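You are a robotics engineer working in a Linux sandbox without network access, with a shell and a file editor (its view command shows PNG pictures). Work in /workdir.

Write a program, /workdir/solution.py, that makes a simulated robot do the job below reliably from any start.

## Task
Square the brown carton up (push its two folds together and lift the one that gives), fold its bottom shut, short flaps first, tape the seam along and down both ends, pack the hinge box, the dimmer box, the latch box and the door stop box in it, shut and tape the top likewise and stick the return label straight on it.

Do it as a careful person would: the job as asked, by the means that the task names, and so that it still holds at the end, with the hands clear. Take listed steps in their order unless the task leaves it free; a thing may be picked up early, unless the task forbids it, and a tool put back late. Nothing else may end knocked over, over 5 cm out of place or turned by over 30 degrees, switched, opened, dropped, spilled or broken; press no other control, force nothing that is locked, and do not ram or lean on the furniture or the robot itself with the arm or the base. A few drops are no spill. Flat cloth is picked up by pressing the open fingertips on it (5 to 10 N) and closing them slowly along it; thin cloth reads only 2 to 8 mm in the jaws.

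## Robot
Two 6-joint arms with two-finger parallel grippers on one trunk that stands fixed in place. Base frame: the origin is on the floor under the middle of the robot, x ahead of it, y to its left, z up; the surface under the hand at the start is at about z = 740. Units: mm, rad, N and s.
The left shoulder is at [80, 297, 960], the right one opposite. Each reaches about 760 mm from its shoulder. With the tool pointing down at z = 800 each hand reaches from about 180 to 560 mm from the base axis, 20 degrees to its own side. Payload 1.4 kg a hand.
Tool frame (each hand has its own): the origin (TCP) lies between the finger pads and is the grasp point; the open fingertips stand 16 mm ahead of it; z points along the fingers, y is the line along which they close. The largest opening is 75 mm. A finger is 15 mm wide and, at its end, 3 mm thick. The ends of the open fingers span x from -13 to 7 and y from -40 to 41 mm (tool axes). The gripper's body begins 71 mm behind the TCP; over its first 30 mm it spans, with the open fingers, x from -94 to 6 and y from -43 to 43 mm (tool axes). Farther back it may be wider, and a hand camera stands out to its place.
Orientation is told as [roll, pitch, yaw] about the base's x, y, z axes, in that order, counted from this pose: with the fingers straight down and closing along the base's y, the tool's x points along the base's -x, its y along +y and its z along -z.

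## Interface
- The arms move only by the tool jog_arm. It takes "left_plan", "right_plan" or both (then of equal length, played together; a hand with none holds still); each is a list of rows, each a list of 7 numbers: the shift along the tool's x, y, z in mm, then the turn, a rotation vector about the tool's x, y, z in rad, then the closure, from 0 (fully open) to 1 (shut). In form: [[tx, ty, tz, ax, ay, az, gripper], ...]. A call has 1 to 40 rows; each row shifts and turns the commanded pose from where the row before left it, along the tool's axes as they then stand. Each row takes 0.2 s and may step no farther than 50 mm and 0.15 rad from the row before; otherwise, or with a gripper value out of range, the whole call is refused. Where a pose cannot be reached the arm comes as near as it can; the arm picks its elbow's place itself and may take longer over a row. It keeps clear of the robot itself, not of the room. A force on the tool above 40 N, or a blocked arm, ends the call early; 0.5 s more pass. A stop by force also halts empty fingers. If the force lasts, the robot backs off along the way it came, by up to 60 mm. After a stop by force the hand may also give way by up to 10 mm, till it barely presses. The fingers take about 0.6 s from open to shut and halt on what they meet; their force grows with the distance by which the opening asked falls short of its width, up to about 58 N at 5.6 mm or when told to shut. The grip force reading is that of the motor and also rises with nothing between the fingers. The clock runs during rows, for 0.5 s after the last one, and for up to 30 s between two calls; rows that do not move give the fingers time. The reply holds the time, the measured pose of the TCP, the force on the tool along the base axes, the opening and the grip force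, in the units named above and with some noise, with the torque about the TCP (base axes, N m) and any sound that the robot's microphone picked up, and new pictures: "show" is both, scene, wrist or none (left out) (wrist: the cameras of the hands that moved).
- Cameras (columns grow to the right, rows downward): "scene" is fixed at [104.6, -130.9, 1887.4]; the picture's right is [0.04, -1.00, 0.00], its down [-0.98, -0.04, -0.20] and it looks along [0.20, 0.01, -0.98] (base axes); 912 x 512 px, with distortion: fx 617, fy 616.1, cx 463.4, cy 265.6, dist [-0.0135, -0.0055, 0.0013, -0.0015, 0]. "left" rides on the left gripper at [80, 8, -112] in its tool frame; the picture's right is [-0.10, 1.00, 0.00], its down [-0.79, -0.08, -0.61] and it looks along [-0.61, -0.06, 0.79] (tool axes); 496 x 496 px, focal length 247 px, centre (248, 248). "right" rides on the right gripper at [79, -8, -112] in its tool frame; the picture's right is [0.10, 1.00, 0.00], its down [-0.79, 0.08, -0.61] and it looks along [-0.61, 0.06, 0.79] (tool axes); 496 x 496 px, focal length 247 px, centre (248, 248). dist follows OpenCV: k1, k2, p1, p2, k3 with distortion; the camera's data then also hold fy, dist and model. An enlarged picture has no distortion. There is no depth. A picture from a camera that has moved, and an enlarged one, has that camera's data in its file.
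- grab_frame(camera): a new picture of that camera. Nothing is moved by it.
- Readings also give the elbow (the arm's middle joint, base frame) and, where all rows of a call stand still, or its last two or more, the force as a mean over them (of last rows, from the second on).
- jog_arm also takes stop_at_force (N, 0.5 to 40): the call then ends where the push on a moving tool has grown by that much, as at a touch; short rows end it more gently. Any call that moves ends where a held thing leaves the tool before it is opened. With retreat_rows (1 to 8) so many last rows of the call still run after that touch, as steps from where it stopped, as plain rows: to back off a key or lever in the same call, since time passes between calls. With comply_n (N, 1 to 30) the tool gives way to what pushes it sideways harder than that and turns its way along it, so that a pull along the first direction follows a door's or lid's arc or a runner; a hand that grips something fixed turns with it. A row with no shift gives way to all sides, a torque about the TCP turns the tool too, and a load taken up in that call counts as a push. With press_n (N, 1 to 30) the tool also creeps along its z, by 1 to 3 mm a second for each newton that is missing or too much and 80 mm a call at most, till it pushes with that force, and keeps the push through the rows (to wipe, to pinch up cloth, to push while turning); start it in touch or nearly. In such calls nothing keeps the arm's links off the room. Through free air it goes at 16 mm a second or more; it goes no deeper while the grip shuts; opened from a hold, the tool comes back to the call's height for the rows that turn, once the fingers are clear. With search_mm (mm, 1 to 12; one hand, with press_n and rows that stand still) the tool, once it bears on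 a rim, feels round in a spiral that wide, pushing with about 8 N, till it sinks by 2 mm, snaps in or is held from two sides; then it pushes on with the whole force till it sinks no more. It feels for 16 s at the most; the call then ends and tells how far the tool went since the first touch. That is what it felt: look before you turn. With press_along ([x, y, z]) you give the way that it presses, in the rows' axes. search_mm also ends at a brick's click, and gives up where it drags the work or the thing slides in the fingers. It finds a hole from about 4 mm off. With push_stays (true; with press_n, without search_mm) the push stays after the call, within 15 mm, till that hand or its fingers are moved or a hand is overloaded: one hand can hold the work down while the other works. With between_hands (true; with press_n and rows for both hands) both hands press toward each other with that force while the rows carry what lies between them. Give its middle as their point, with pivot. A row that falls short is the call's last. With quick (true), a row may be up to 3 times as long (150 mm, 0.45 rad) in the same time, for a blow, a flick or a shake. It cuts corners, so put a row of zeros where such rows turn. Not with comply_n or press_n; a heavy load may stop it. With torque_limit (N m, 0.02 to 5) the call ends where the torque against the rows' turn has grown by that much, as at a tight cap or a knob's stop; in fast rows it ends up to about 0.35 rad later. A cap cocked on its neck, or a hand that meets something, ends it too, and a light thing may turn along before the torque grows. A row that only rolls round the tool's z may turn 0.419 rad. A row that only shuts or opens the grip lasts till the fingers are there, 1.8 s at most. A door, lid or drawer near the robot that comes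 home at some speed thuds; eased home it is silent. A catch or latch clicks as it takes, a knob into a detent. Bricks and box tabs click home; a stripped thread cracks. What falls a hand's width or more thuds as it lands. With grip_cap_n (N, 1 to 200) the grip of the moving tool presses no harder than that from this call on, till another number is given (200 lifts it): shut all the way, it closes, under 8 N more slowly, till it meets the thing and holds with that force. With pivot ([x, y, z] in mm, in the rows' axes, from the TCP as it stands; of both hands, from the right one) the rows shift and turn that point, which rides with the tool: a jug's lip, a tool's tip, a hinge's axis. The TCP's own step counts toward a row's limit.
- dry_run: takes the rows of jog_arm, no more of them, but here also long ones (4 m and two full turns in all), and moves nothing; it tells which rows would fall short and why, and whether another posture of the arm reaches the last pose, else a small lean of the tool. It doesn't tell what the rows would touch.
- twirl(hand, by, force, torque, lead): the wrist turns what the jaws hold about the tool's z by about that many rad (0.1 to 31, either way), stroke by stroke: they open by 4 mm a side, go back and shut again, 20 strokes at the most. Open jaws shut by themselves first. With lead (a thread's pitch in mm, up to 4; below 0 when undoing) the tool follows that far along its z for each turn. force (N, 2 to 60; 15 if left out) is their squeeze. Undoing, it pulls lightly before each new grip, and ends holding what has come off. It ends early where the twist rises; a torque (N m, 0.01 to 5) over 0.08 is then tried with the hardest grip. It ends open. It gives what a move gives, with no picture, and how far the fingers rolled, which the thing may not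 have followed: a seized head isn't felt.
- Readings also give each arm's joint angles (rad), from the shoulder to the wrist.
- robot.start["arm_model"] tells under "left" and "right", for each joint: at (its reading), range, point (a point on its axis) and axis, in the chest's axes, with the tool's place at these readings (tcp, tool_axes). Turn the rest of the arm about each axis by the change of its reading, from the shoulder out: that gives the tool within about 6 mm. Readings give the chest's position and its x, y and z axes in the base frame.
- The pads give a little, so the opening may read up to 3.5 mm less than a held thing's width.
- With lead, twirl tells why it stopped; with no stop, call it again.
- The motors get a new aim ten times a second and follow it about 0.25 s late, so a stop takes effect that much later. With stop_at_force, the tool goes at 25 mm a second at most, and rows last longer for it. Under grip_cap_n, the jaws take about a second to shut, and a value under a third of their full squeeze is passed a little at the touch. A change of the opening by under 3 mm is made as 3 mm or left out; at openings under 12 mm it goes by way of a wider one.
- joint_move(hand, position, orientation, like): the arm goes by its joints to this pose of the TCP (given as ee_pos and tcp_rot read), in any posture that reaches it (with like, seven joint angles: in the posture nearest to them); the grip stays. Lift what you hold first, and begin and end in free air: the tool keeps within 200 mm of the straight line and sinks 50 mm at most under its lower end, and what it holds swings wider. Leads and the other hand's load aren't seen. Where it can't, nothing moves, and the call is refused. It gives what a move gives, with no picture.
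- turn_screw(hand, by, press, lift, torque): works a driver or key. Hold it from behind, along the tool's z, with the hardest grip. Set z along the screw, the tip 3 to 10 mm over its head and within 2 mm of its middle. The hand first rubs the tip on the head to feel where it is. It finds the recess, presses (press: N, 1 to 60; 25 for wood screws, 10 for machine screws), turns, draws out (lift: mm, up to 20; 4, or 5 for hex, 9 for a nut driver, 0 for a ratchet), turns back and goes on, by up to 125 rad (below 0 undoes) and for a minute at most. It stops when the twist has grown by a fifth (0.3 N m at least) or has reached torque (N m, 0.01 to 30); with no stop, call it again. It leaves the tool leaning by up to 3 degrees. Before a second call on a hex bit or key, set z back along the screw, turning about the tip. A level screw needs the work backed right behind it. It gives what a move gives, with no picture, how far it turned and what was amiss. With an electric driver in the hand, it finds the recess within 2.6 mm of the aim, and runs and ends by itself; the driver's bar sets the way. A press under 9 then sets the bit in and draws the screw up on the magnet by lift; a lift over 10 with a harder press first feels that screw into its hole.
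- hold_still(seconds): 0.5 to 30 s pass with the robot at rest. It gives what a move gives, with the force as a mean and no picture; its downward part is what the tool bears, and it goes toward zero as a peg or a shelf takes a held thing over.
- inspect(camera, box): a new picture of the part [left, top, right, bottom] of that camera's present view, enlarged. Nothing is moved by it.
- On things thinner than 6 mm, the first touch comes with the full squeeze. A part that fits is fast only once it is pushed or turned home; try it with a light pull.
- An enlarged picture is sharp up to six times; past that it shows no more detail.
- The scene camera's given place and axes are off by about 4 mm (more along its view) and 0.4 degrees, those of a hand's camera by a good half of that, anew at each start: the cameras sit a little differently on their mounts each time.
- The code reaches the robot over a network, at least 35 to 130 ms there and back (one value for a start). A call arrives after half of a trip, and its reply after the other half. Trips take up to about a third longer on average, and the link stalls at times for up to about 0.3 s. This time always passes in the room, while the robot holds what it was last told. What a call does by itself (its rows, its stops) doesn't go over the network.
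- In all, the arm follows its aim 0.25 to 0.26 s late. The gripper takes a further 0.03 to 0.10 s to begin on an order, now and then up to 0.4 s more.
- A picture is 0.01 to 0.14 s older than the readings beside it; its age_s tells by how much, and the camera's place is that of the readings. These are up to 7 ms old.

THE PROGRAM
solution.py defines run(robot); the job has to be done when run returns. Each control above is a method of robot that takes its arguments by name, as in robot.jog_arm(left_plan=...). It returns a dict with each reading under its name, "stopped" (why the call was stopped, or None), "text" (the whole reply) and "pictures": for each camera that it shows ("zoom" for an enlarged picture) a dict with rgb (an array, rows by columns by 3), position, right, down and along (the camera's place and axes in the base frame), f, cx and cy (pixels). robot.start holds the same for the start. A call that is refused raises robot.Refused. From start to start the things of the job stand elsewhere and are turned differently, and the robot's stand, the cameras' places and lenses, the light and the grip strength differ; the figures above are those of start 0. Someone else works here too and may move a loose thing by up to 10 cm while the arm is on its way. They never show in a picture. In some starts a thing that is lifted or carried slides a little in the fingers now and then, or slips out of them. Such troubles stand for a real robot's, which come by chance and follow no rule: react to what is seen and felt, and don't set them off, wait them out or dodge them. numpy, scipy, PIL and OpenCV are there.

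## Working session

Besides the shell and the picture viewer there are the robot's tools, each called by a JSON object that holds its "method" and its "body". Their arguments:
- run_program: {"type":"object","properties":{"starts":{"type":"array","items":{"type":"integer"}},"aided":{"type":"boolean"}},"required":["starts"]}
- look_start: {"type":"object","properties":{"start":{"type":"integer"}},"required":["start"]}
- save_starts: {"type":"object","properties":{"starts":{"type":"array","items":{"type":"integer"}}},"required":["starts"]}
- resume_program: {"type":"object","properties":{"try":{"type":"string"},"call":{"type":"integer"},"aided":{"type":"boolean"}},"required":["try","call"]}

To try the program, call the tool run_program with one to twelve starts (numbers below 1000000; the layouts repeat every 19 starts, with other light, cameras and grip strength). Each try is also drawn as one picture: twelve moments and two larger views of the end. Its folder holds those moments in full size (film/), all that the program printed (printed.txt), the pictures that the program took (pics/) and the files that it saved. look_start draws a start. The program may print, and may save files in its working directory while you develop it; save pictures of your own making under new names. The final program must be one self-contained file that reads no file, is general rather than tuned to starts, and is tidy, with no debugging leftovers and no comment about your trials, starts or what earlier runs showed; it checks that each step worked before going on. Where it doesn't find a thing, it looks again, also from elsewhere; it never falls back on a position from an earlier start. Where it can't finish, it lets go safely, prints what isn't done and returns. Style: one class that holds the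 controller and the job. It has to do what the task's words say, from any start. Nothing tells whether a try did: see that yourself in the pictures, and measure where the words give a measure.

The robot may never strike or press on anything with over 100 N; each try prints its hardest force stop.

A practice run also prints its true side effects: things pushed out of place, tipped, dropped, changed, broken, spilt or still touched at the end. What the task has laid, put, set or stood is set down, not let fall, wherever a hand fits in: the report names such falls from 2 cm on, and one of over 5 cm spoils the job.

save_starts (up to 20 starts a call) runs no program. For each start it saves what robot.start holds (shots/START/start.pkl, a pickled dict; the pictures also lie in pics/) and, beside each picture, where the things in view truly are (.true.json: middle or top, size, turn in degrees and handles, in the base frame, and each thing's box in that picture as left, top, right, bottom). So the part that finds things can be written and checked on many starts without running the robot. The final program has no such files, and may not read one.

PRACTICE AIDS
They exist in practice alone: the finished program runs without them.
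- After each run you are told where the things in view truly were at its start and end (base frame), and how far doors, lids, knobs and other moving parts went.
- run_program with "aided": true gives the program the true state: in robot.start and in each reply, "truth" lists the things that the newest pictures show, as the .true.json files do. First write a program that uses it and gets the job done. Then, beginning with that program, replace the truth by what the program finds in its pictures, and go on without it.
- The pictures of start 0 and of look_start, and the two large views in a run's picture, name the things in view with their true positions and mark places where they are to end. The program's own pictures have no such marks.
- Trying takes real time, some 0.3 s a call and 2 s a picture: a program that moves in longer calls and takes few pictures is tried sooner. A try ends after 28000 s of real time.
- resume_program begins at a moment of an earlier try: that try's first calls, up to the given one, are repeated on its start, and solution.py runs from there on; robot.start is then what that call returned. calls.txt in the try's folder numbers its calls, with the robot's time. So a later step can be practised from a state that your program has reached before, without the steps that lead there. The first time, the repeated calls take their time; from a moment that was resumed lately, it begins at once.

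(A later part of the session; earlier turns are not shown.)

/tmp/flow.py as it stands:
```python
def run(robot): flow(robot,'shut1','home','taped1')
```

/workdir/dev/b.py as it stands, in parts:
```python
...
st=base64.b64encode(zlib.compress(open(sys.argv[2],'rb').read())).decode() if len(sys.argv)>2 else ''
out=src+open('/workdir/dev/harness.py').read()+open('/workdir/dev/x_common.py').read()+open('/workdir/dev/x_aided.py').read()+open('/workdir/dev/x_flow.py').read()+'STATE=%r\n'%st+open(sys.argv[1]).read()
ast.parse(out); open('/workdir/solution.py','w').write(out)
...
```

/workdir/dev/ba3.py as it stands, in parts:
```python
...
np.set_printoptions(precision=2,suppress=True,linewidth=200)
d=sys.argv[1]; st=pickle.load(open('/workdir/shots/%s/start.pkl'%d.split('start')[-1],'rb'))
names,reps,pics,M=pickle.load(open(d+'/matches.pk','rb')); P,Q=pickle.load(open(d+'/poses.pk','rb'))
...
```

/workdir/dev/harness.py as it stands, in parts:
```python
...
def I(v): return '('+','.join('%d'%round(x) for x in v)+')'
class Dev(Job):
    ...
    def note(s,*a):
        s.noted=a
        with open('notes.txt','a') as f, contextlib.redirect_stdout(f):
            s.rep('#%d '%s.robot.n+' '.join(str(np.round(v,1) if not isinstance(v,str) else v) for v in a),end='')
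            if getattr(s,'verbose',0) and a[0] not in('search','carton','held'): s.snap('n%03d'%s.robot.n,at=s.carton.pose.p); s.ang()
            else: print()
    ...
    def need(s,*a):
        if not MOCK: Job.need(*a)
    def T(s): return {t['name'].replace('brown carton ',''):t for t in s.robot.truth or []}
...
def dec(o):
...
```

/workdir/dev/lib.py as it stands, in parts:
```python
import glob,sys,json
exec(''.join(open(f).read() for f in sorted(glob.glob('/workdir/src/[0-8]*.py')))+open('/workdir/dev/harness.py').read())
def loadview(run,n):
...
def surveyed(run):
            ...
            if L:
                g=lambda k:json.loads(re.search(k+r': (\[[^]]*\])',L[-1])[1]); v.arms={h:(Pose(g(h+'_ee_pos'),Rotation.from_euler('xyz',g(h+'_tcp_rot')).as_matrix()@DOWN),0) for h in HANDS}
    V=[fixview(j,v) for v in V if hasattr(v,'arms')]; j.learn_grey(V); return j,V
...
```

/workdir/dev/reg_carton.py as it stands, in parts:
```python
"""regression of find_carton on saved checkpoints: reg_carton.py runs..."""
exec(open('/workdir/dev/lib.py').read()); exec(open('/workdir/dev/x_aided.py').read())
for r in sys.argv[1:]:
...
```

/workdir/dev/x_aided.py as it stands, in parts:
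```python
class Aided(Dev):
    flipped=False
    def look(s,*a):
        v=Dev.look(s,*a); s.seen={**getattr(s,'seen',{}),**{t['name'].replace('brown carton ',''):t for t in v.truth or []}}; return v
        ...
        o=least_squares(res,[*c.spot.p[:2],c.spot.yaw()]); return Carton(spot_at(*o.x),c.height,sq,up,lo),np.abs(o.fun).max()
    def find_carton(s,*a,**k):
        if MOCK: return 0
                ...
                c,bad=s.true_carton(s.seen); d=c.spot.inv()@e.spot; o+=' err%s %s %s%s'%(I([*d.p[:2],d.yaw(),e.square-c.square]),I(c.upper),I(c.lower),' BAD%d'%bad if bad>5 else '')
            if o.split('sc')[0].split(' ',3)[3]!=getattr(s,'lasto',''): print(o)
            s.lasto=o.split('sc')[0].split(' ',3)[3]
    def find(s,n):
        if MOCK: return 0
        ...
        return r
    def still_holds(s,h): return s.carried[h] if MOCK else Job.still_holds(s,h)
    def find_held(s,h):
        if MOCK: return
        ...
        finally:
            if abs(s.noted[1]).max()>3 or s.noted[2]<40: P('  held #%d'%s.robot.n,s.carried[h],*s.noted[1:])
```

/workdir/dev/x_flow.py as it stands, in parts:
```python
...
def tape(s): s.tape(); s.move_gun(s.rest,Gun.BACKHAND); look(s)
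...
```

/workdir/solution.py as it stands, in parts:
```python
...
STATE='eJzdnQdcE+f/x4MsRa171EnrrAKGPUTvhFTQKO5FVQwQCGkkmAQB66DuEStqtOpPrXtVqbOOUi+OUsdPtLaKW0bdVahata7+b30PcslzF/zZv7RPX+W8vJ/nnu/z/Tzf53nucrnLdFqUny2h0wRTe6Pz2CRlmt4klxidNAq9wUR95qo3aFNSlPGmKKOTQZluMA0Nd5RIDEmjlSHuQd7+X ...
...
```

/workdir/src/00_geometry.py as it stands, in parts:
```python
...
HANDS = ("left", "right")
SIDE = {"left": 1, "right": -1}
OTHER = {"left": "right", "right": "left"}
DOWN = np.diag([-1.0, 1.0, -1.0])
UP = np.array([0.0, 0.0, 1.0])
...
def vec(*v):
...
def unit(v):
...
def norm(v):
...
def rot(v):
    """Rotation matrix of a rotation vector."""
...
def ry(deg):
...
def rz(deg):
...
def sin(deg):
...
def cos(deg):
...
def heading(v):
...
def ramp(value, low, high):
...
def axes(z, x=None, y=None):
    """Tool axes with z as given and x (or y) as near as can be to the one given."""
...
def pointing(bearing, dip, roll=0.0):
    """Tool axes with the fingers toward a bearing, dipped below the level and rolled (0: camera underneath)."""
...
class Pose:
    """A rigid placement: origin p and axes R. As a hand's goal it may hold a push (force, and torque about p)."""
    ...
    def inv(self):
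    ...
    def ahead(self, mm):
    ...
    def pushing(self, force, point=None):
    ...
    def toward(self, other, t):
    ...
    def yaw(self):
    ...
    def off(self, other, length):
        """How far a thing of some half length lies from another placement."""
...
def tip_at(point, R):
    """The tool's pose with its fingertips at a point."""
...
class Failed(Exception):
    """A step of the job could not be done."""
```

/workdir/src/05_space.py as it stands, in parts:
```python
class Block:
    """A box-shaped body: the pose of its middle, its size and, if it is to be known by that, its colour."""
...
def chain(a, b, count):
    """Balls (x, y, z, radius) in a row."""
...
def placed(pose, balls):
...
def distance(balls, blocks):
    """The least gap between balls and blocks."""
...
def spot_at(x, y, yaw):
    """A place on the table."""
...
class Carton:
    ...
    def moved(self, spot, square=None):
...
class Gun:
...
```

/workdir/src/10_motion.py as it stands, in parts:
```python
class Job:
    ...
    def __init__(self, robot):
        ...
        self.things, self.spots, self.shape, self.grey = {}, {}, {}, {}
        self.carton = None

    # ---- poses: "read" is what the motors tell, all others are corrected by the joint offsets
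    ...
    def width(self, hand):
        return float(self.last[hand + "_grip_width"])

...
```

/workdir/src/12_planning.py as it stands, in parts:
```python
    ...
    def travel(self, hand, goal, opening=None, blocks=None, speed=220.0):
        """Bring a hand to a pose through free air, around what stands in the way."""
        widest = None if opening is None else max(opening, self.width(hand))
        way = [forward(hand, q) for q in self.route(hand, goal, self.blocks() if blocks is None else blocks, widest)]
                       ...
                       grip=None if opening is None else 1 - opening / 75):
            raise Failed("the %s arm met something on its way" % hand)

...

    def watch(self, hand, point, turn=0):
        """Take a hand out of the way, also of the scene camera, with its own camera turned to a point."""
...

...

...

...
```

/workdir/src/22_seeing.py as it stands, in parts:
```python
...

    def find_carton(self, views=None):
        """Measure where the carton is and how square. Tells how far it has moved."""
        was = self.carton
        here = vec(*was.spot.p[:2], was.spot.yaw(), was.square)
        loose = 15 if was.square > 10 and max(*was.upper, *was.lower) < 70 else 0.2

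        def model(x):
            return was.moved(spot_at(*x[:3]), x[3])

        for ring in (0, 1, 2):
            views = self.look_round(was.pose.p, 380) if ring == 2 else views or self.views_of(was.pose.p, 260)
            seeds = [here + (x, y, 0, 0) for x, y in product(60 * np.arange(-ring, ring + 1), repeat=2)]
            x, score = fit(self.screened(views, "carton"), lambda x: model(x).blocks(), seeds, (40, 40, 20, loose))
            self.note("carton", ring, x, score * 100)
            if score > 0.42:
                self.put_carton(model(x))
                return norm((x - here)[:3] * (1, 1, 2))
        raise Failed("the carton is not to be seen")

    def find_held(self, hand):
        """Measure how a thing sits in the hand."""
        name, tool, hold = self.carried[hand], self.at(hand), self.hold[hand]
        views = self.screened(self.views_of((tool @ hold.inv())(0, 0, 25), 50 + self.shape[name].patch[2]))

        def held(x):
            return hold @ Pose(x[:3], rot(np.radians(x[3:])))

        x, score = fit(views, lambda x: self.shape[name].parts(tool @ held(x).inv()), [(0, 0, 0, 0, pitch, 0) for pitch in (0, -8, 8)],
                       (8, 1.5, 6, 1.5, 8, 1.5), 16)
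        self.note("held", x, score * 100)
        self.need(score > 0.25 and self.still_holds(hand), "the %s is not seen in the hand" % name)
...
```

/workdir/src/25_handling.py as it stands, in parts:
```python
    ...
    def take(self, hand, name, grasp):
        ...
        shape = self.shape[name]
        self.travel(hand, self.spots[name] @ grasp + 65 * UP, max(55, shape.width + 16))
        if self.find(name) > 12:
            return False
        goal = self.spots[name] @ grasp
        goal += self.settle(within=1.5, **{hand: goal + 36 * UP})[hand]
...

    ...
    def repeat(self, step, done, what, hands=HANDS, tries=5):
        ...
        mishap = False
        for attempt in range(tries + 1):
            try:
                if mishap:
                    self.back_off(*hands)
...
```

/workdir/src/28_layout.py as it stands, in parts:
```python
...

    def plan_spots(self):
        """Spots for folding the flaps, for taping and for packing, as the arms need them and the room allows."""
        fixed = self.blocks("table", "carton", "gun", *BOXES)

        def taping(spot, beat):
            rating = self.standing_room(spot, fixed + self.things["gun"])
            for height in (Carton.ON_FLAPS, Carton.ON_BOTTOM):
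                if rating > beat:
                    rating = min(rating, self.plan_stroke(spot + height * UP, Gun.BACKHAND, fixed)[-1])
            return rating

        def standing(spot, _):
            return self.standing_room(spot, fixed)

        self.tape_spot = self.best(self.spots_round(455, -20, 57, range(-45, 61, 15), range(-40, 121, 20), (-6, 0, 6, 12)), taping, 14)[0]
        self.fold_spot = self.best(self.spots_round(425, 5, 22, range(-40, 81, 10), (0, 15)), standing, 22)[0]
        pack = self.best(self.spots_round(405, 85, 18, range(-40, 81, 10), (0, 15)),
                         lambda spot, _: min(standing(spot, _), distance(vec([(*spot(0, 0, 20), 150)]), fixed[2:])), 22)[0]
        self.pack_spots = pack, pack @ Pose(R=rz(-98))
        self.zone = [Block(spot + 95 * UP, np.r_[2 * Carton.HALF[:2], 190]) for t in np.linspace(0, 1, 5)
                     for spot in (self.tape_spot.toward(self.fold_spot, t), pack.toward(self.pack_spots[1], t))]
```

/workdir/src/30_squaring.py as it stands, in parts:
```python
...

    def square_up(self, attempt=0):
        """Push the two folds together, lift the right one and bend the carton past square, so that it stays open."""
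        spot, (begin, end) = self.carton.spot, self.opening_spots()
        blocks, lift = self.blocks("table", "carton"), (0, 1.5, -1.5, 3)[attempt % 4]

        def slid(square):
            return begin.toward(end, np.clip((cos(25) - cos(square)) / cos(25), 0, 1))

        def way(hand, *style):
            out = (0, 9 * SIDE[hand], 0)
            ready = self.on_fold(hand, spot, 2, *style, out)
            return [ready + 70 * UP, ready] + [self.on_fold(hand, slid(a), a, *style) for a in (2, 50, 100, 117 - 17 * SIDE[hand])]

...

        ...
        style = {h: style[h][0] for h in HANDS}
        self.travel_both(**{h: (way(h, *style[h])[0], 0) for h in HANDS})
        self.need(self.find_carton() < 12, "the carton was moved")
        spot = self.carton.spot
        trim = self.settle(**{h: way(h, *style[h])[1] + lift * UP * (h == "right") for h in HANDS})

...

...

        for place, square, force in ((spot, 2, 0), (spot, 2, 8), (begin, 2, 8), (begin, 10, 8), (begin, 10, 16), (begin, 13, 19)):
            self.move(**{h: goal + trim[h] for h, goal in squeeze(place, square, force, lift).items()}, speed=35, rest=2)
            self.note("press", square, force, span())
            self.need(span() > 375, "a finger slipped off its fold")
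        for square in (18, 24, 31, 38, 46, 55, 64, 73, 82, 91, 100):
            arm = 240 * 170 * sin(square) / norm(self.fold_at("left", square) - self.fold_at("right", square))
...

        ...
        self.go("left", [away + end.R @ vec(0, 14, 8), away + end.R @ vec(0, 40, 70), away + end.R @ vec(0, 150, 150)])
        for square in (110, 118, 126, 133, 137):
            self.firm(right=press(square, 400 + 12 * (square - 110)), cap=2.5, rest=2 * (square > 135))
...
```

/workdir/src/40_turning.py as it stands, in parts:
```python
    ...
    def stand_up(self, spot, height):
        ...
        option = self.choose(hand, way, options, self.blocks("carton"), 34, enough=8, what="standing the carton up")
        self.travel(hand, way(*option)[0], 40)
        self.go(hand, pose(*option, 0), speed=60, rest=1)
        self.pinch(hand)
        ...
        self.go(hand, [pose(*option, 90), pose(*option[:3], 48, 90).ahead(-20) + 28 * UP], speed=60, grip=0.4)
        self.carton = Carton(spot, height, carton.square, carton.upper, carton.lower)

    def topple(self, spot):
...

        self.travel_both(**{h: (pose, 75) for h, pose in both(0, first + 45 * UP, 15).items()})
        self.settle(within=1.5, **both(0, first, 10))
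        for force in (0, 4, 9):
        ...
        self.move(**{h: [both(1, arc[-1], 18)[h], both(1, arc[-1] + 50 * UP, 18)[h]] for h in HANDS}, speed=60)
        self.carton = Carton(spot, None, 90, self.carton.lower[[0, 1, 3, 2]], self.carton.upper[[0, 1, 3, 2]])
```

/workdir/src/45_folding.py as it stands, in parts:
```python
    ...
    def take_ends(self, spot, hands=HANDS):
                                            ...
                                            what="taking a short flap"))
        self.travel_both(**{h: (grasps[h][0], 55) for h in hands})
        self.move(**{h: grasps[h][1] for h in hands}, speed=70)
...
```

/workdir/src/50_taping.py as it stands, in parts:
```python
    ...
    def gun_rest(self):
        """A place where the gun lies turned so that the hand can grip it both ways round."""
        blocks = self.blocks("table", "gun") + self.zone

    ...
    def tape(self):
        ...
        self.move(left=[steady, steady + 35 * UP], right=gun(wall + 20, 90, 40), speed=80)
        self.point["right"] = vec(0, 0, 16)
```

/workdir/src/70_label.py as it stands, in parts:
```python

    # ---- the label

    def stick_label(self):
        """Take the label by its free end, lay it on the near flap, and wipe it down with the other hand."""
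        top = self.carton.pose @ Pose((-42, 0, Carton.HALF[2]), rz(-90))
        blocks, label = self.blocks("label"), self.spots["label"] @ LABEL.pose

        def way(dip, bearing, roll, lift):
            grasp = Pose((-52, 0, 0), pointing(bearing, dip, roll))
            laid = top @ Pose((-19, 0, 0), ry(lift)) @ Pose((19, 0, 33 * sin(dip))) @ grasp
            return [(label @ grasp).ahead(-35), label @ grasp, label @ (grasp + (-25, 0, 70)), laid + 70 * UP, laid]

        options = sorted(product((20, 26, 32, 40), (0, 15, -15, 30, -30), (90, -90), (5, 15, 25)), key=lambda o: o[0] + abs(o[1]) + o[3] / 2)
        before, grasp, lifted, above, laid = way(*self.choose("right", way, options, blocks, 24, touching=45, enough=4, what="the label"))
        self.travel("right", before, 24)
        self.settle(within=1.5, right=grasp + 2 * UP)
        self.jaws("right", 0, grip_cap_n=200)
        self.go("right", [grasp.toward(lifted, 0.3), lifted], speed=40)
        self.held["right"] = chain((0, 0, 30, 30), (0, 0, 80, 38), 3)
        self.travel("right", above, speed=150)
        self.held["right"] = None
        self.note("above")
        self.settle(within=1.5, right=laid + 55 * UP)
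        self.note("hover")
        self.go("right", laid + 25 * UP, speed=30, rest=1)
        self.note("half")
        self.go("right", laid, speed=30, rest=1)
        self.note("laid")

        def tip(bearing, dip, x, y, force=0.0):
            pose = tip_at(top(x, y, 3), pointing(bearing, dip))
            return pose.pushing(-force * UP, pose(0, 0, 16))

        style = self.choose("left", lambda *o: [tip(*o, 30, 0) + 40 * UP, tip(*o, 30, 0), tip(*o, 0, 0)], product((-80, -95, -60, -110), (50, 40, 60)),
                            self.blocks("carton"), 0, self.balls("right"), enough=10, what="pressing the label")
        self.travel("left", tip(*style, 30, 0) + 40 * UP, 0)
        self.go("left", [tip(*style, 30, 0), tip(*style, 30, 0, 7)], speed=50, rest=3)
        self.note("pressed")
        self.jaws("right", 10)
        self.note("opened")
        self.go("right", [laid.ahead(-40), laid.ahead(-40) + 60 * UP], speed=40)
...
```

```bash
cd /workdir && python3 - <<'E'
def edit(p,*pairs):
    s=open(p).read()
    for a,b in pairs:
        if isinstance(a,tuple):
            i=s.index(a[0]); j=s.index(a[1],i) if a[1] else len(s); s=s[:i]+b+s[j:]
        else:
            assert a in s,(p,a); s=s.replace(a,b)
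    open(p,'w').write(s)
import inspect
open('dev/ed.py','w').write('''def edit(p,*pairs):
    import glob
    p=p if '/' in p else glob.glob('/workdir/src/%s*'%p)[0]
    s=open(p).read()
    for a,b in pairs:
        if isinstance(a,tuple):
            i=s.index(a[0]); j=s.index(a[1],i) if a[1] else len(s); s=s[:i]+b+s[j:]
        else:
            assert a in s,(p,a); s=s.replace(a,b)
    open(p,'w').write(s)
''')
E
cat > /tmp/e.py <<'E'
exec(open('/workdir/dev/ed.py').read())
edit('10',("        self.carton = None\n","        self.carton, self.guesses, self.seen_at = None, [], None\n"))
edit('12',("""        widest = None if opening""","""        if goal.off(self.aim(hand), 100) < 0.5 and (opening is None or abs(1 - opening / 75 - self.grip[hand]) < 0.01):
            return
        widest = None if opening"""),
 ("the %s arm met something on its way","the %s arm was stopped on its way"),
 (("    def watch(",None),'''    def approach_carton(self, **goals):
        """Bring hands to their (pose, opening) at the carton, and see that it is still where it was."""
        self.travel_both(**goals)
        was = self.carton
        self.need(self.find_carton() < 14, "the carton was moved")
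        self.put_carton(was)
        self.travel_both(**goals)

    def watch(self, hand, point, turn=0, facing=None):
        """Take a hand out of the way, with its camera turned to a point: from the side that a wall is facing, or else so
        that the scene camera sees the point too."""
        side, eye = SIDE[hand], self.scene.pose.p
        sight = [Block(Pose(point + t * (eye - point), axes(eye - point, x=(1, 0, 0))), (330 * (1 - t), 330 * (1 - t), 150)) for t in (0.1, 0.25, 0.4, 0.55)]
        blocks, other = self.blocks(), self.balls(OTHER[hand])

        def pose(height, azimuth, radius, roll):
            wrist = vec(60, 300 * side, height) + rz(side * (azimuth + turn)) @ vec(radius, 0, 0)
            aim = unit(point - wrist)
            return Pose(wrist, pointing(heading(aim), -np.degrees(np.arcsin(aim[2])), side * roll)) @ Pose((44, 0, 166))

        def rating(goal, beat):
            if self.rate(hand, [goal], blocks, 75, other, enough=40, beat=5) <= 5 or distance(self.balls(hand, goal, 75), blocks) < 30:
                return -900.0
            return distance(self.balls(hand, goal, 75), sight) if facing is None else unit((goal @ self.mount[hand]).p - point) @ facing - 0.45

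        options = product((1170, 1110), (5, 25, -15, 50), (250, 320, 200)) if facing is None else product((1100, 1030), (0, 12), (300, 450, 520, 550))
        goal, _ = self.best((pose(*o) for o in options), rating, 0)
        if norm(goal.p - self.aim(hand).p) > 25:
            self.travel(hand, goal, 75)

'''))
edit('22',(("    def find_carton","    def find_held"),'''    def find_carton(self, views=None):
        """Measure where the carton is, how square, and which of the guesses holds. Tells how far it has moved."""
        def measure(guess, ring):
            here = vec(*guess.spot.p[:2], guess.spot.yaw(), guess.square)
            loose = 15 if guess.square > 10 and max(*guess.upper, *guess.lower) < 70 else 0.2
            seeds = [here + (x, y, 0, 0) for x, y in product(60 * np.arange(-ring, ring + 1), repeat=2)]
            x, score = fit(views, lambda x: guess.moved(spot_at(*x[:3]), x[3]).blocks(), seeds, (40, 40, 20, loose))
            self.note("carton", ring, x, score * 100)
            return guess.moved(spot_at(*x[:3]), max(x[3], 2)), score

        was = self.carton
        for ring in (0, 1, 2):
            views = self.screened(self.look_round(was.pose.p, 380) if ring == 2 else views or self.views_of(was.pose.p, 260), "carton")
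            carton, score = max((measure(guess, ring) for guess in [was] + self.guesses), key=lambda found: found[1])
            if score > 0.48 - 0.05 * ring:
                self.put_carton(carton)
                self.guesses = []
                return carton.spot.off(was.spot, 100)
        raise Failed("the carton is not to be seen")

    def see_carton(self):
        """The carton as it is seen with both hands out of the way."""
        if self.seen_at != self.last["time"]:
            for hand in HANDS:
                self.watch(hand, self.carton.pose.p)
            self.find_carton()
            self.seen_at = self.last["time"]
        return self.carton

'''))
edit('25',("""        self.travel(hand, self.spots[name] @ grasp + 65 * UP, max(55, shape.width + 16))
        if self.find(name) > 12:
            return False
""","""        above = self.spots[name] @ grasp + 65 * UP, max(55, shape.width + 16)
        self.travel(hand, *above)
        if self.find(name) > 12:
            return False
        self.travel(hand, *above)
"""))
edit('28',(("    def plan_spots",None),'''    def plan_spots(self):
        """Spots for folding the flaps, for taping and for packing, as the arms need them and the room allows, and the zone
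        that the carton passes through."""
        fixed = self.blocks("table", "trunk", "carton", "gun", *BOXES)

        def standing(spot, _=None):
            return self.standing_room(spot, fixed)

        def taping(spot, beat):
            rating = self.standing_room(spot, fixed + self.things["gun"])
            for height in (Carton.ON_FLAPS, Carton.ON_BOTTOM):
                if rating > beat:
                    rating = min(rating, self.plan_stroke(spot + height * UP, Gun.BACKHAND, self.blocks("table", "carton", "gun", *BOXES))[-1])
            return rating

        def lying(spot):
            return Block(spot @ Pose((77, 0, 20)), (188, 247, 40))

        def packing(spot, _):
            return min(standing(spot), distance(vec([(*spot(0, 0, 20), 150)]), fixed), distance(lying(spot).balls(), fixed) + 15)

        self.tape_spot = self.best(self.spots_round(455, -20, 57, range(-45, 61, 15), range(-40, 121, 20), (-6, 0, 6, 12)), taping, 14)[0]
        self.fold_spot = self.best(self.spots_round(425, 5, 22, range(-40, 81, 10), (0, 15)), standing, 22)[0]
        pack = self.best(self.spots_round(405, 85, 18, range(-40, 81, 10), (0, 15)), packing, 22)[0]
        self.pack_spots = pack, pack @ Pose(R=rz(-98))
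        begin, end = self.opening_spots()
        self.zone = [lying(pack), Block(begin @ Pose((0, -85, 20)), (250, 400, 40)), Block(end + 20 * UP, (250, 230, 40))] + [
            Block(spot + 95 * UP, np.r_[2 * Carton.HALF[:2], 190]) for t in np.linspace(0, 1, 5)
            for spot in (self.tape_spot.toward(self.fold_spot, t), pack.toward(self.pack_spots[1], t))]
'''))
edit('50',('blocks = self.blocks("table", "gun") + self.zone','blocks = self.blocks("table", "gun") + self.zone[3:]'))
edit('30',("""    def square_up(self, attempt=0):""","""    def square_up(self):"""),
 ("""        spot, (begin, end) = self.carton.spot, self.opening_spots()
        blocks, lift = self.blocks("table", "carton"), (0, 1.5, -1.5, 3)[attempt % 4]
""","""        spot, first, (begin, end) = self.carton.spot, self.carton.square, self.opening_spots()
        blocks, lift = self.blocks("table", "carton"), (0, 1.5, -1.5, 3)[self.attempt % 4]
"""),
 ("np.clip((cos(25) - cos(square)) / cos(25), 0, 1))","ramp(cos(square), cos(np.clip(first, 25, 80)), 0))"),
 ("ready = self.on_fold(hand, spot, 2, *style, out)","ready = self.on_fold(hand, spot, first, *style, out)"),
 ("for a in (2, 50, 100, 117","for a in (first, max(first, 50), 100, 117"),
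 ("""        self.travel_both(**{h: (way(h, *style[h])[0], 0) for h in HANDS})
        self.need(self.find_carton() < 12, "the carton was moved")
        spot = self.carton.spot
""","""        spot = self.approach_carton(**{h: (way(h, *style[h])[0], 0) for h in HANDS}).spot
        self.guesses = [self.carton.moved(slid(2 * square), square) for square in (20, 45, 70)]
"""),
 ("""        for place, square, force in ((spot, 2, 0), (spot, 2, 8), (begin, 2, 8), (begin, 10, 8), (begin, 10, 16), (begin, 13, 19)):
""","""        pushes = (spot, 2, 0), (spot, 2, 8), (begin, 2, 8), (begin, 10, 8), (begin, 10, 16), (begin, 13, 19)
        for place, square, force in pushes if first < 15 else ((spot, first, 0), (spot, first, 3)):
"""),
 ("""self.need(span() > 375, "a finger""","""self.need(span() > norm(self.fold_at("left", square) - self.fold_at("right", square)) - 25, "a finger"""),
 ("for square in (18, 24, 31, 38, 46, 55, 64, 73, 82, 91, 100):","for square in (a for a in (18, 24, 31, 38, 46, 55, 64, 73, 82, 91, 100) if a > first):"),
 ("for square in (110, 118, 126, 133, 137):","for square in (110, 118, 126, 133, 137) + (143, 148) * int(first > 55):"))
edit('12',("""see that it is still where it was.\"\"\"""","""see that it is still where it was. Gives it as seen from there.\"\"\""""),
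 ("""        self.put_carton(was)
        self.travel_both(**goals)
""","""        seen = self.carton
        self.put_carton(was)
        self.travel_both(**goals)
        return seen
"""))
edit('25',("        for attempt in range(tries + 1):\n            try:","        for attempt in range(tries + 1):\n            self.attempt = attempt\n            try:"))
edit('40',("""        self.travel(hand, way(*option)[0], 40)
""","""        self.approach_carton(**{hand: (way(*option)[0], 40)})
        standing = Carton(spot, height, carton.square, carton.upper, carton.lower)
        self.guesses = [standing]
"""),("""        self.carton = Carton(spot, height, carton.square, carton.upper, carton.lower)
""","""        self.carton, self.guesses = standing, [carton]
"""),("""        self.travel_both(**{h: (pose, 75) for h, pose in both(0, first + 45 * UP, 15).items()})
""","""        self.approach_carton(**{h: (pose, 75) for h, pose in both(0, first + 45 * UP, 15).items()})
        lying = Carton(spot, None, 90, self.carton.lower[[0, 1, 3, 2]], self.carton.upper[[0, 1, 3, 2]])
        self.guesses = [lying, lying.moved(spot.toward(self.carton.spot, 0.7))]
"""),("""        self.carton = Carton(spot, None, 90, self.carton.lower[[0, 1, 3, 2]], self.carton.upper[[0, 1, 3, 2]])
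""","""        self.carton, self.guesses = lying, [self.carton]
"""))
edit('45',("        self.travel_both(**{h: (grasps[h][0], 55) for h in hands})","        self.approach_carton(**{h: (grasps[h][0], 55) for h in hands})"))
edit('50',("""        self.point["right"] = vec(0, 0, 16)
""","""        self.point["right"] = vec(0, 0, 16)

    def taped(self):
        \"\"\"Whether the flaps lie shut, with tape all along the seam and down both ends.\"\"\"
        if self.see_carton().upper.min() < 85:
            return False
        carton, (_, wall, top) = self.carton.pose, Carton.HALF
        strips = [(UP, [(0, y, top) for y in range(-110, 111, 20)])] + [
            (carton.R[:, 1] * end, [(0, end * wall, z) for z in (42, 34, 26)]) for end in (1, -1)]
        for hand, (facing, strip) in zip(HANDS, strips[1:]):
            self.watch(hand, carton(strip[0]), facing=facing)
        views, bare = self.screened(self.views_of(carton.p, 200)), 0
        for facing, strip in strips:
            points, tints = carton(vec(strip)[:, None] + np.outer((-55, 55, -8, 8), (1, 0, 0))), [np.full(len(strip), np.inf)]
            for view in views:
                pixels, seen = view.sees(points)
                red, _, blue = np.moveaxis(view.sample(pixels, cv2.blur(view.rgb, (3, 3))) + 1.0, 2, 0)
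                blueness = np.where(seen & (unit(view.pose.p - points) @ facing > 0.2), blue / red, np.nan)
                tints.append(np.fmin(*blueness.T[2:]) / np.fmax(*blueness.T[:2]))
            tint = np.fmin.reduce(tints)
            self.note("tint", tint * 100)
            bare += np.sum(np.isfinite(tint) & (tint > 0.85))
        return bare < 2

    def seal(self):
        \"\"\"Shut the upper flaps and tape them.\"\"\"
        if self.carton.upper[2] < 40:
            self.fold_in()
        self.guesses = [Carton(self.carton.spot, self.carton.height, 90, (80, 80, 50, near), self.carton.lower) for near in (0, 50)]
        self.press_shut()
        self.repeat(lambda: self.take("right", "gun", Gun.BACKHAND), lambda: self.carried["right"], "taking the tape gun", ["right"])
        self.tape()
        self.move_gun(self.rest, Gun.BACKHAND)
        self.guesses = [Carton(self.carton.spot, self.carton.height, 90, (80, 80, 50, 50), self.carton.lower)]
"""))
open('/workdir/src/70_label.py','w').write('''
    # ---- the label

    @staticmethod
    def hanging(place, bend):
        """The label, from where it is pinched: flat in its first third, and bending down from there."""
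        parts, edge = [], place @ Pose((-5, 0, 0))
        for turn in (0, bend, bend / 4):
            edge = edge @ Pose(R=ry(turn)) @ Pose((38, 0, 0))
            parts.append(Block(edge @ Pose((-19, 0, 0)), (38, 76, 0.6), "white"))
        return parts

    def label_place(self):
        """The middle of the near flap."""
        return self.carton.pose @ Pose((-43, 0, Carton.HALF[2]), rz(-90))

    def stick_label(self):
        """Take the label by its free end, lay it on the near flap from the other end on, and press it down with the left hand."""
        top, blocks = self.label_place(), self.blocks("label") + self.things["label"][1:]

        def picking(hold, dip):
            pinch = self.spots["label"] @ LABEL.pose @ Pose((-52, 0, 2), ry(dip))
            return [(pinch @ hold).ahead(-38), pinch @ hold, pinch @ hold + self.spots["label"].R @ vec(-25, 0, 75)]

        def laying(hold, dip):
            heights = (95, 66, 52, 38, 25, 33 * sin(dip))
            return [top @ Pose((57 - np.sqrt(108 ** 2 - min(up, 60) ** 2), 0, up), ry(dip)) @ hold for up in heights]

        def pressing(bearing, dip, roll, x=36, up=3):
            return tip_at(top(x, 0, up), pointing(bearing, dip, roll))

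        def plan(bearing, roll):
            hold = Pose(R=pointing(bearing, 0, roll))
            found = [self.best(dips, lambda dip, beat: self.rate("right", way(hold, dip), blocks, 24, touching=45, beat=beat), 5)
                     for way, dips in ((picking, (20, 26, 32, 40, 48, 56)), (laying, (20, 26, 32, 40)))]
            other, around = self.balls("right", laying(hold, found[1][0])[-1], 24), self.blocks("carton")
            found.append(self.best(product((-50, -20, -80, 10), (50, 65, 38), (0, 90, -90)),
                                   lambda style, beat: self.rate("left", [pressing(*style), pressing(*style, 50, 60)], around, 0, other, beat=beat), 8))
            return hold, *zip(*found)

        plans = (plan(*option) for option in product((15, 0, 25, -15, 35), (90, -90)))
        (hold, (steep, dip, style), rooms), room = self.best(plans, lambda plan, _: min(plan[2]), 5)
        self.note("label", steep, dip, style, rooms)
        self.need(room > -3, "the hands have no room for the label")
        before = picking(hold, steep)[0]
        self.travel("right", before, 24)
        self.need(self.find("label") < 12, "the label was moved")
        self.travel("right", before, 24)
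        _, pinch, lifted = picking(hold, steep)
        self.settle(within=1.5, right=pinch)
        self.jaws("right", 0, grip_cap_n=200)
        self.go("right", lifted, speed=40)
        self.note("lifted")
        self.held["right"] = placed(hold.inv(), chain((30, 0, 0, 30), (80, 0, -15, 38), 3))
        self.travel("right", laying(hold, dip)[0] + 25 * UP, speed=150)
        self.settle(within=1.5, right=laying(hold, dip)[0])
        tool, views = self.at("right"), self.screened(self.views_of(top(0, 0, 50), 130))
        x, score = fit(views, lambda x: self.hanging(tool @ hold.inv() @ Pose((*x[:2], 0), rz(x[2])), x[3]), [(0, 0, 0, 18)], (5, 5, 6, 12), 16)
        self.note("hanging", x, score * 100)
        self.held["right"] = None
        self.need(score > 0.2, "the label is not seen in the hand")
        way = laying(Pose((*x[:2], 0), rz(x[2])).inv() @ hold, dip)
        trim = self.settle(within=1.2, right=way[0])["right"]
        self.travel("left", pressing(*style, 75, 70), 0)
        for pose in way[1:]:
            self.go("right", pose + trim, speed=30, rest=1)
            self.note("lay")
        self.go("left", pressing(*style, 36, 15), speed=60)
        self.dab(pressing(*style))
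        self.jaws("right", 10)
        self.note("opened")
        back = top.R @ vec(-45, 0, 3)
        self.go("right", [way[-1] + back, way[-1] + back + 60 * UP], speed=40)
        self.note("away")
        self.watch("right", top.p)
        for x in (0, -38):
            self.go("left", [self.aim("left").ahead(0) + 22 * UP, pressing(*style, x, 25)], speed=60)
            self.dab(pressing(*style, x))
        self.go("left", [self.aim("left").ahead(0), self.raised("left", 50)], speed=60)

    def dab(self, pose):
        self.go("left", [pose, pose.pushing(-9 * UP, pose(0, 0, 16))], speed=50, rest=4)
        self.note("dab")

    def labelled(self):
        """Whether the label is seen lying straight on the carton."""
        self.see_carton()
        top = self.label_place()
        x, score = fit(self.screened(self.views_of(top.p, 150)), lambda x: [Block(top @ Pose((*x[:2], 0.5), rz(x[2])), LABEL.size, "white")],
                       [(0, 0, 0)], (20, 20, 15))
        self.note("labelled", x, score * 100)
        if score > 0.4 and abs(x[2]) > 8:
            print("The label lies %.0f degrees askew." % abs(x[2]))
        return score > 0.4
''')
open('/workdir/src/80_job.py','w').write('''
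    # ---- the job

    def get_ready(self):
        """Find everything, and move boxes out of the carton's way."""
        def in_the_way():
            return [name for name in self.loose() if distance(self.things[name][0].balls(), self.zone) < 12]

        self.find_all(self.survey())
        self.plan_spots()
        self.repeat(lambda: self.shift_box(in_the_way()[0]), lambda: not in_the_way(), "making room", ["left"], 10)

    def open_carton(self):
        self.repeat(self.square_up, lambda: self.see_carton().square > 68, "squaring the carton up")

    def set_upright(self, spot, height):
        self.repeat(lambda: self.stand_up(spot, height), lambda: self.see_carton().height, "standing the carton up")

    def bottom_up(self):
        self.rest = self.gun_rest()
        self.move_gun(self.rest, Gun.FOREHAND)
        self.set_upright(Pose(self.fold_spot.p, self.carton.spot.R), Carton.ON_FLAPS)

    def close(self):
        self.repeat(self.seal, self.taped, "shutting and taping", tries=4)

    def turn_over(self):
        self.repeat(lambda: self.topple(self.pack_spots[0] @ Pose((35, 0, 0))), lambda: not self.see_carton().height, "laying the carton over")
        self.set_upright(self.pack_spots[0], Carton.ON_BOTTOM)

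    def pack(self):
        self.repeat(self.pack_next, lambda: not self.loose(), "packing", ["left"], 20)
        self.repeat(lambda: self.turn_carton(self.pack_spots[0]), lambda: self.carton.spot.off(self.pack_spots[0], 100) < 45,
                    "turning the carton back", ["left"])

    def label(self):
        self.repeat(self.stick_label, self.labelled, "sticking the label on", tries=3)

    def put_gun_back(self):
        self.move_gun(self.homes["gun"], Gun.FOREHAND)
        self.watch("right", self.carton.pose.p)

    def stages(self):
        return [("finding the things", self.get_ready), ("squaring the carton up", self.open_carton), ("standing it bottom up", self.bottom_up),
                ("shutting and taping the bottom", self.close), ("turning it over", self.turn_over), ("packing the boxes", self.pack),
                ("shutting and taping the top", self.close), ("putting the tape gun back", self.put_gun_back),
                ("sticking the label on", self.label)]
''')
open('/workdir/dev/x_flow.py','w').write('''KEYS='start cal sq stand taped0 up packed taped1 home label'.split()
def flow(robot,a,b,verbose='all'):
    s=Aided(robot); S=dict(zip(KEYS[1:],[f for _,f in s.stages()]))
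    s.shape={n:next(x for x in SHAPES[n] if (x.looks[0].size==s.shape[n].looks[0].size).all()) for n in s.shape}
    try:
        for k in KEYS[KEYS.index(a)+1:KEYS.index(b)+1]:
            s.verbose=verbose=='all' or k in verbose.split(); S[k](); s.check(k,True); s.note('STAGE '+k)
        print('DONE',b,'#%d'%s.robot.n)
    except Exception as e:
        if MOCK: raise
        print('FAILED in',k,'#%d'%s.robot.n,repr(e),[(f.name,f.lineno) for f in traceback.extract_tb(e.__traceback__)][2:7])
    return s
''')
edit('/workdir/dev/x_aided.py',("    flipped=False\n","    flipped=property(lambda s:s.carton.lower.min()>80)\n"),
 ("""            if o.split('sc')[0].split(' ',3)[3]!=getattr(s,'lasto',''): print(o)
            s.lasto=o.split('sc')[0].split(' ',3)[3]
""","""                if bad>5 or c.spot.off(e.spot,100)>11: print(o)
            open('notes.txt','a').write('#%d'%s.robot.n+o+'\\n')
"""),("    def still_holds","""    def taped(s): return Job.taped(s) if not MOCK else (Job.taped(s),s.carton.upper.min()>85)[1]
    def labelled(s): return Job.labelled(s) if not MOCK else s.attempt>0
    def find_all(s,views): Job.find_all(s,views); s.check('found',True)
    def plan_spots(s): Job.plan_spots(s); s.note('spots',*[I([*p.p[:2],p.yaw()]) for p in (s.fold_spot,s.tape_spot,s.pack_spots[0])])
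    def still_holds"""),("if abs(s.noted[1]).max()>3 or","if abs(s.noted[1]).max()>9 or"))
edit('/workdir/dev/harness.py',("""        if not MOCK: Job.need(*a)""","""        if not a[0]: s.note('TROUBLE '+a[1]); print('  [%d] %s'%(s.robot.n,a[1]) if not MOCK else '!! '+a[1] if 'room' in a[1] or 'free' in a[1] else '#')
        if not MOCK: Job.need(*a)"""),("a[0] not in('search','carton','held')","a[0] not in('search','carton','held','tint') and s.carton"))
E
python3 /tmp/e.py && cat > dev/mockall.py <<'E'
"""kinematic dry run from the truth or a found-checkpoint: mockall.py layouts..."""
import io
exec(open('/workdir/dev/lib.py').read()); exec(open('/workdir/dev/x_aided.py').read()); exec(open('/workdir/dev/x_flow.py').read())
import os
MOCK=True; STATE=''
class Mock:
    Refused=ValueError
    def __init__(s,st): s.st=st; s.state=dict(st,stopped=None,text='',truth=None); s.start=dict(s.state); s.pose={h:Pose(st[h+'_ee_pos'],Rotation.from_euler('xyz',st[h+'_tcp_rot']).as_matrix()@DOWN) for h in HANDS}
    def jog_arm(s,**k):
        for h in HANDS:
            for r in k.get(h+'_plan',[]): s.pose[h]=s.pose[h]@Pose(r[:3],rot(r[3:6])); s.state[h+'_grip_width']=max(3,75*(1-r[6]))
            s.state[h+'_ee_pos']=list(s.pose[h].p); s.state[h+'_tcp_rot']=list(Rotation.from_matrix(s.pose[h].R@DOWN).as_euler('xyz'))
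        s.state['time']+=.5+.2*max(len(k.get(h+'_plan',[])) for h in HANDS); return dict(s.state)
class M(Aided):
    def views_of(s,*a): return []
    def survey(s): s.move(**{h:Pose((250,k*500,990),rz(-20*k)@ry(-10)@DOWN) for h,k in SIDE.items()},joints=True)
    def check(s,*a): pass
    def find_all(s,views):
        for n,p in SP.items(): s.put(n,p,SHAPES[n][0])
        s.learn_grey=lambda v:0; Job.find_all(s,[])
def fit(views,model,seeds,*a): return vec(seeds[0]),1
for L in sys.argv[1:]:
    fs=[f for f in sorted(glob.glob('/workdir/runs/*/ck_found.pk')) if int(f.split('start')[-1].split('/')[0])%19==int(L)]
    if not fs and L=='8': fs=['/workdir/runs/062_start8/ck_cal.pk']
    if not fs: continue
    SP=dec(pickle.load(open(fs[-1],'rb')))['spots']; d='/tmp/mock/%s'%L; os.makedirs(d,exist_ok=True); os.chdir(d); open('notes.txt','w')
    m=Mock(pickle.load(open('/workdir/shots/%s/start.pkl'%L,'rb'))); o=io.StringIO(); t=time.time()
    try:
        with contextlib.redirect_stdout(o): flow(m,'start','label','')
    except Exception: o.write('!! '+''.join(traceback.format_exc().splitlines(True)[-5:]).replace('\n',' |')+'\n')
    open('out.txt','w').write(o.getvalue())
    print('==',L,'%.0f s, cpu %.0f'%(m.state['time'],time.time()-t),[l.split('|')[0].split(' ',1)[1].strip() for l in open('notes.txt') if l.split()[1] in('spots','shift','rest','label')])
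    print(''.join(dict.fromkeys(l for l in o.getvalue().splitlines(True) if '!!' in l or 'While' in l)),end='',flush=True)
E
python3 dev/mockall.py 8
```

```text
== 8 4 s, cpu 0 []
!!   File "<string>", line 4, in look |  File "<string>", line 2020, in look |  File "<string>", line 856, in look |  File "<string>", line 1992, in __getattr__ |AttributeError: 'Mock' object has no attribute 'grab_frame' |
```

```bash
cd /workdir && wc -l src/* dev/*.py dev/*.sh | tail -70 && cat dev/f.sh && cat dev/mockall.py
```

```text
   183 src/00_geometry.py
   174 src/05_space.py
   162 src/07_vision.py
   177 src/10_motion.py
   146 src/12_planning.py
   131 src/20_calibration.py
   144 src/22_seeing.py
    97 src/25_handling.py
    56 src/28_layout.py
    88 src/30_squaring.py
    79 src/40_turning.py
   148 src/45_folding.py
   128 src/50_taping.py
   129 src/60_packing.py
    94 src/70_label.py
    47 src/80_job.py
    10 dev/b.py
    37 dev/ba.py
    22 dev/ba2.py
    33 dev/ba3.py
    75 dev/base.py
    10 dev/e1.py
     7 dev/e10.py
     4 dev/e11.py
    21 dev/e12.py
    10 dev/e13.py
    20 dev/e14.py
    29 dev/e15.py
    16 dev/e16.py
    25 dev/e17.py
    16 dev/e18.py
    22 dev/e2.py
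    17 dev/e3.py
    11 dev/e4.py
    21 dev/e5.py
    31 dev/e6.py
    27 dev/e7.py
    45 dev/e8.py
     9 dev/e9.py
    10 dev/ed.py
     8 dev/ft.py
    94 dev/harness.py
    68 dev/kin.py
    62 dev/lib.py
    25 dev/mock.py
    33 dev/mockall.py
    13 dev/mont.py
    17 dev/reg_carton.py
    44 dev/tools.py
    54 dev/x_aided.py
    49 dev/x_common.py
    12 dev/x_flow.py
     2 dev/b.sh
     3 dev/call.sh
     5 dev/f.sh
     3 dev/notes.sh
  3003 total
#!/bin/bash
# f.sh run from to [verbose steps] [-n]
echo "def run(robot): flow(robot,'$2','$3','${4:-all}')" > /tmp/flow.py
if [ $2 = start ]; then python3 /workdir/dev/b.py /tmp/flow.py; else
python3 /workdir/dev/b.py /tmp/flow.py /workdir/runs/$1*/ck_$2.pk $5 | grep -v '^# '; fi
"""kinematic dry run from the truth or a found-checkpoint: mockall.py layouts..."""
import io
exec(open('/workdir/dev/lib.py').read()); exec(open('/workdir/dev/x_aided.py').read()); exec(open('/workdir/dev/x_flow.py').read())
import os
MOCK=True; STATE=''
class Mock:
    Refused=ValueError
    def __init__(s,st): s.st=st; s.state=dict(st,stopped=None,text='',truth=None); s.start=dict(s.state); s.pose={h:Pose(st[h+'_ee_pos'],Rotation.from_euler('xyz',st[h+'_tcp_rot']).as_matrix()@DOWN) for h in HANDS}
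    def jog_arm(s,**k):
        for h in HANDS:
            for r in k.get(h+'_plan',[]): s.pose[h]=s.pose[h]@Pose(r[:3],rot(r[3:6])); s.state[h+'_grip_width']=max(3,75*(1-r[6]))
            s.state[h+'_ee_pos']=list(s.pose[h].p); s.state[h+'_tcp_rot']=list(Rotation.from_matrix(s.pose[h].R@DOWN).as_euler('xyz'))
        s.state['time']+=.5+.2*max(len(k.get(h+'_plan',[])) for h in HANDS); return dict(s.state)
class M(Aided):
    def views_of(s,*a): return []
    def survey(s): s.move(**{h:Pose((250,k*500,990),rz(-20*k)@ry(-10)@DOWN) for h,k in SIDE.items()},joints=True)
    def check(s,*a): pass
    def find_all(s,views):
        for n,p in SP.items(): s.put(n,p,SHAPES[n][0])
        s.learn_grey=lambda v:0; Job.find_all(s,[])
def fit(views,model,seeds,*a): return vec(seeds[0]),1
for L in sys.argv[1:]:
    fs=[f for f in sorted(glob.glob('/workdir/runs/*/ck_found.pk')) if int(f.split('start')[-1].split('/')[0])%19==int(L)]
    if not fs and L=='8': fs=['/workdir/runs/062_start8/ck_cal.pk']
    if not fs: continue
    SP=dec(pickle.load(open(fs[-1],'rb')))['spots']; d='/tmp/mock/%s'%L; os.makedirs(d,exist_ok=True); os.chdir(d); open('notes.txt','w')
    m=Mock(pickle.load(open('/workdir/shots/%s/start.pkl'%L,'rb'))); o=io.StringIO(); t=time.time()
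    try:
        with contextlib.redirect_stdout(o): flow(m,'start','label','')
    except Exception: o.write('!! '+''.join(traceback.format_exc().splitlines(True)[-5:]).replace('\n',' |')+'\n')
    open('out.txt','w').write(o.getvalue())
    print('==',L,'%.0f s, cpu %.0f'%(m.state['time'],time.time()-t),[l.split('|')[0].split(' ',1)[1].strip() for l in open('notes.txt') if l.split()[1] in('spots','shift','rest','label')])
    print(''.join(dict.fromkeys(l for l in o.getvalue().splitlines(True) if '!!' in l or 'While' in l)),end='',flush=True)
```

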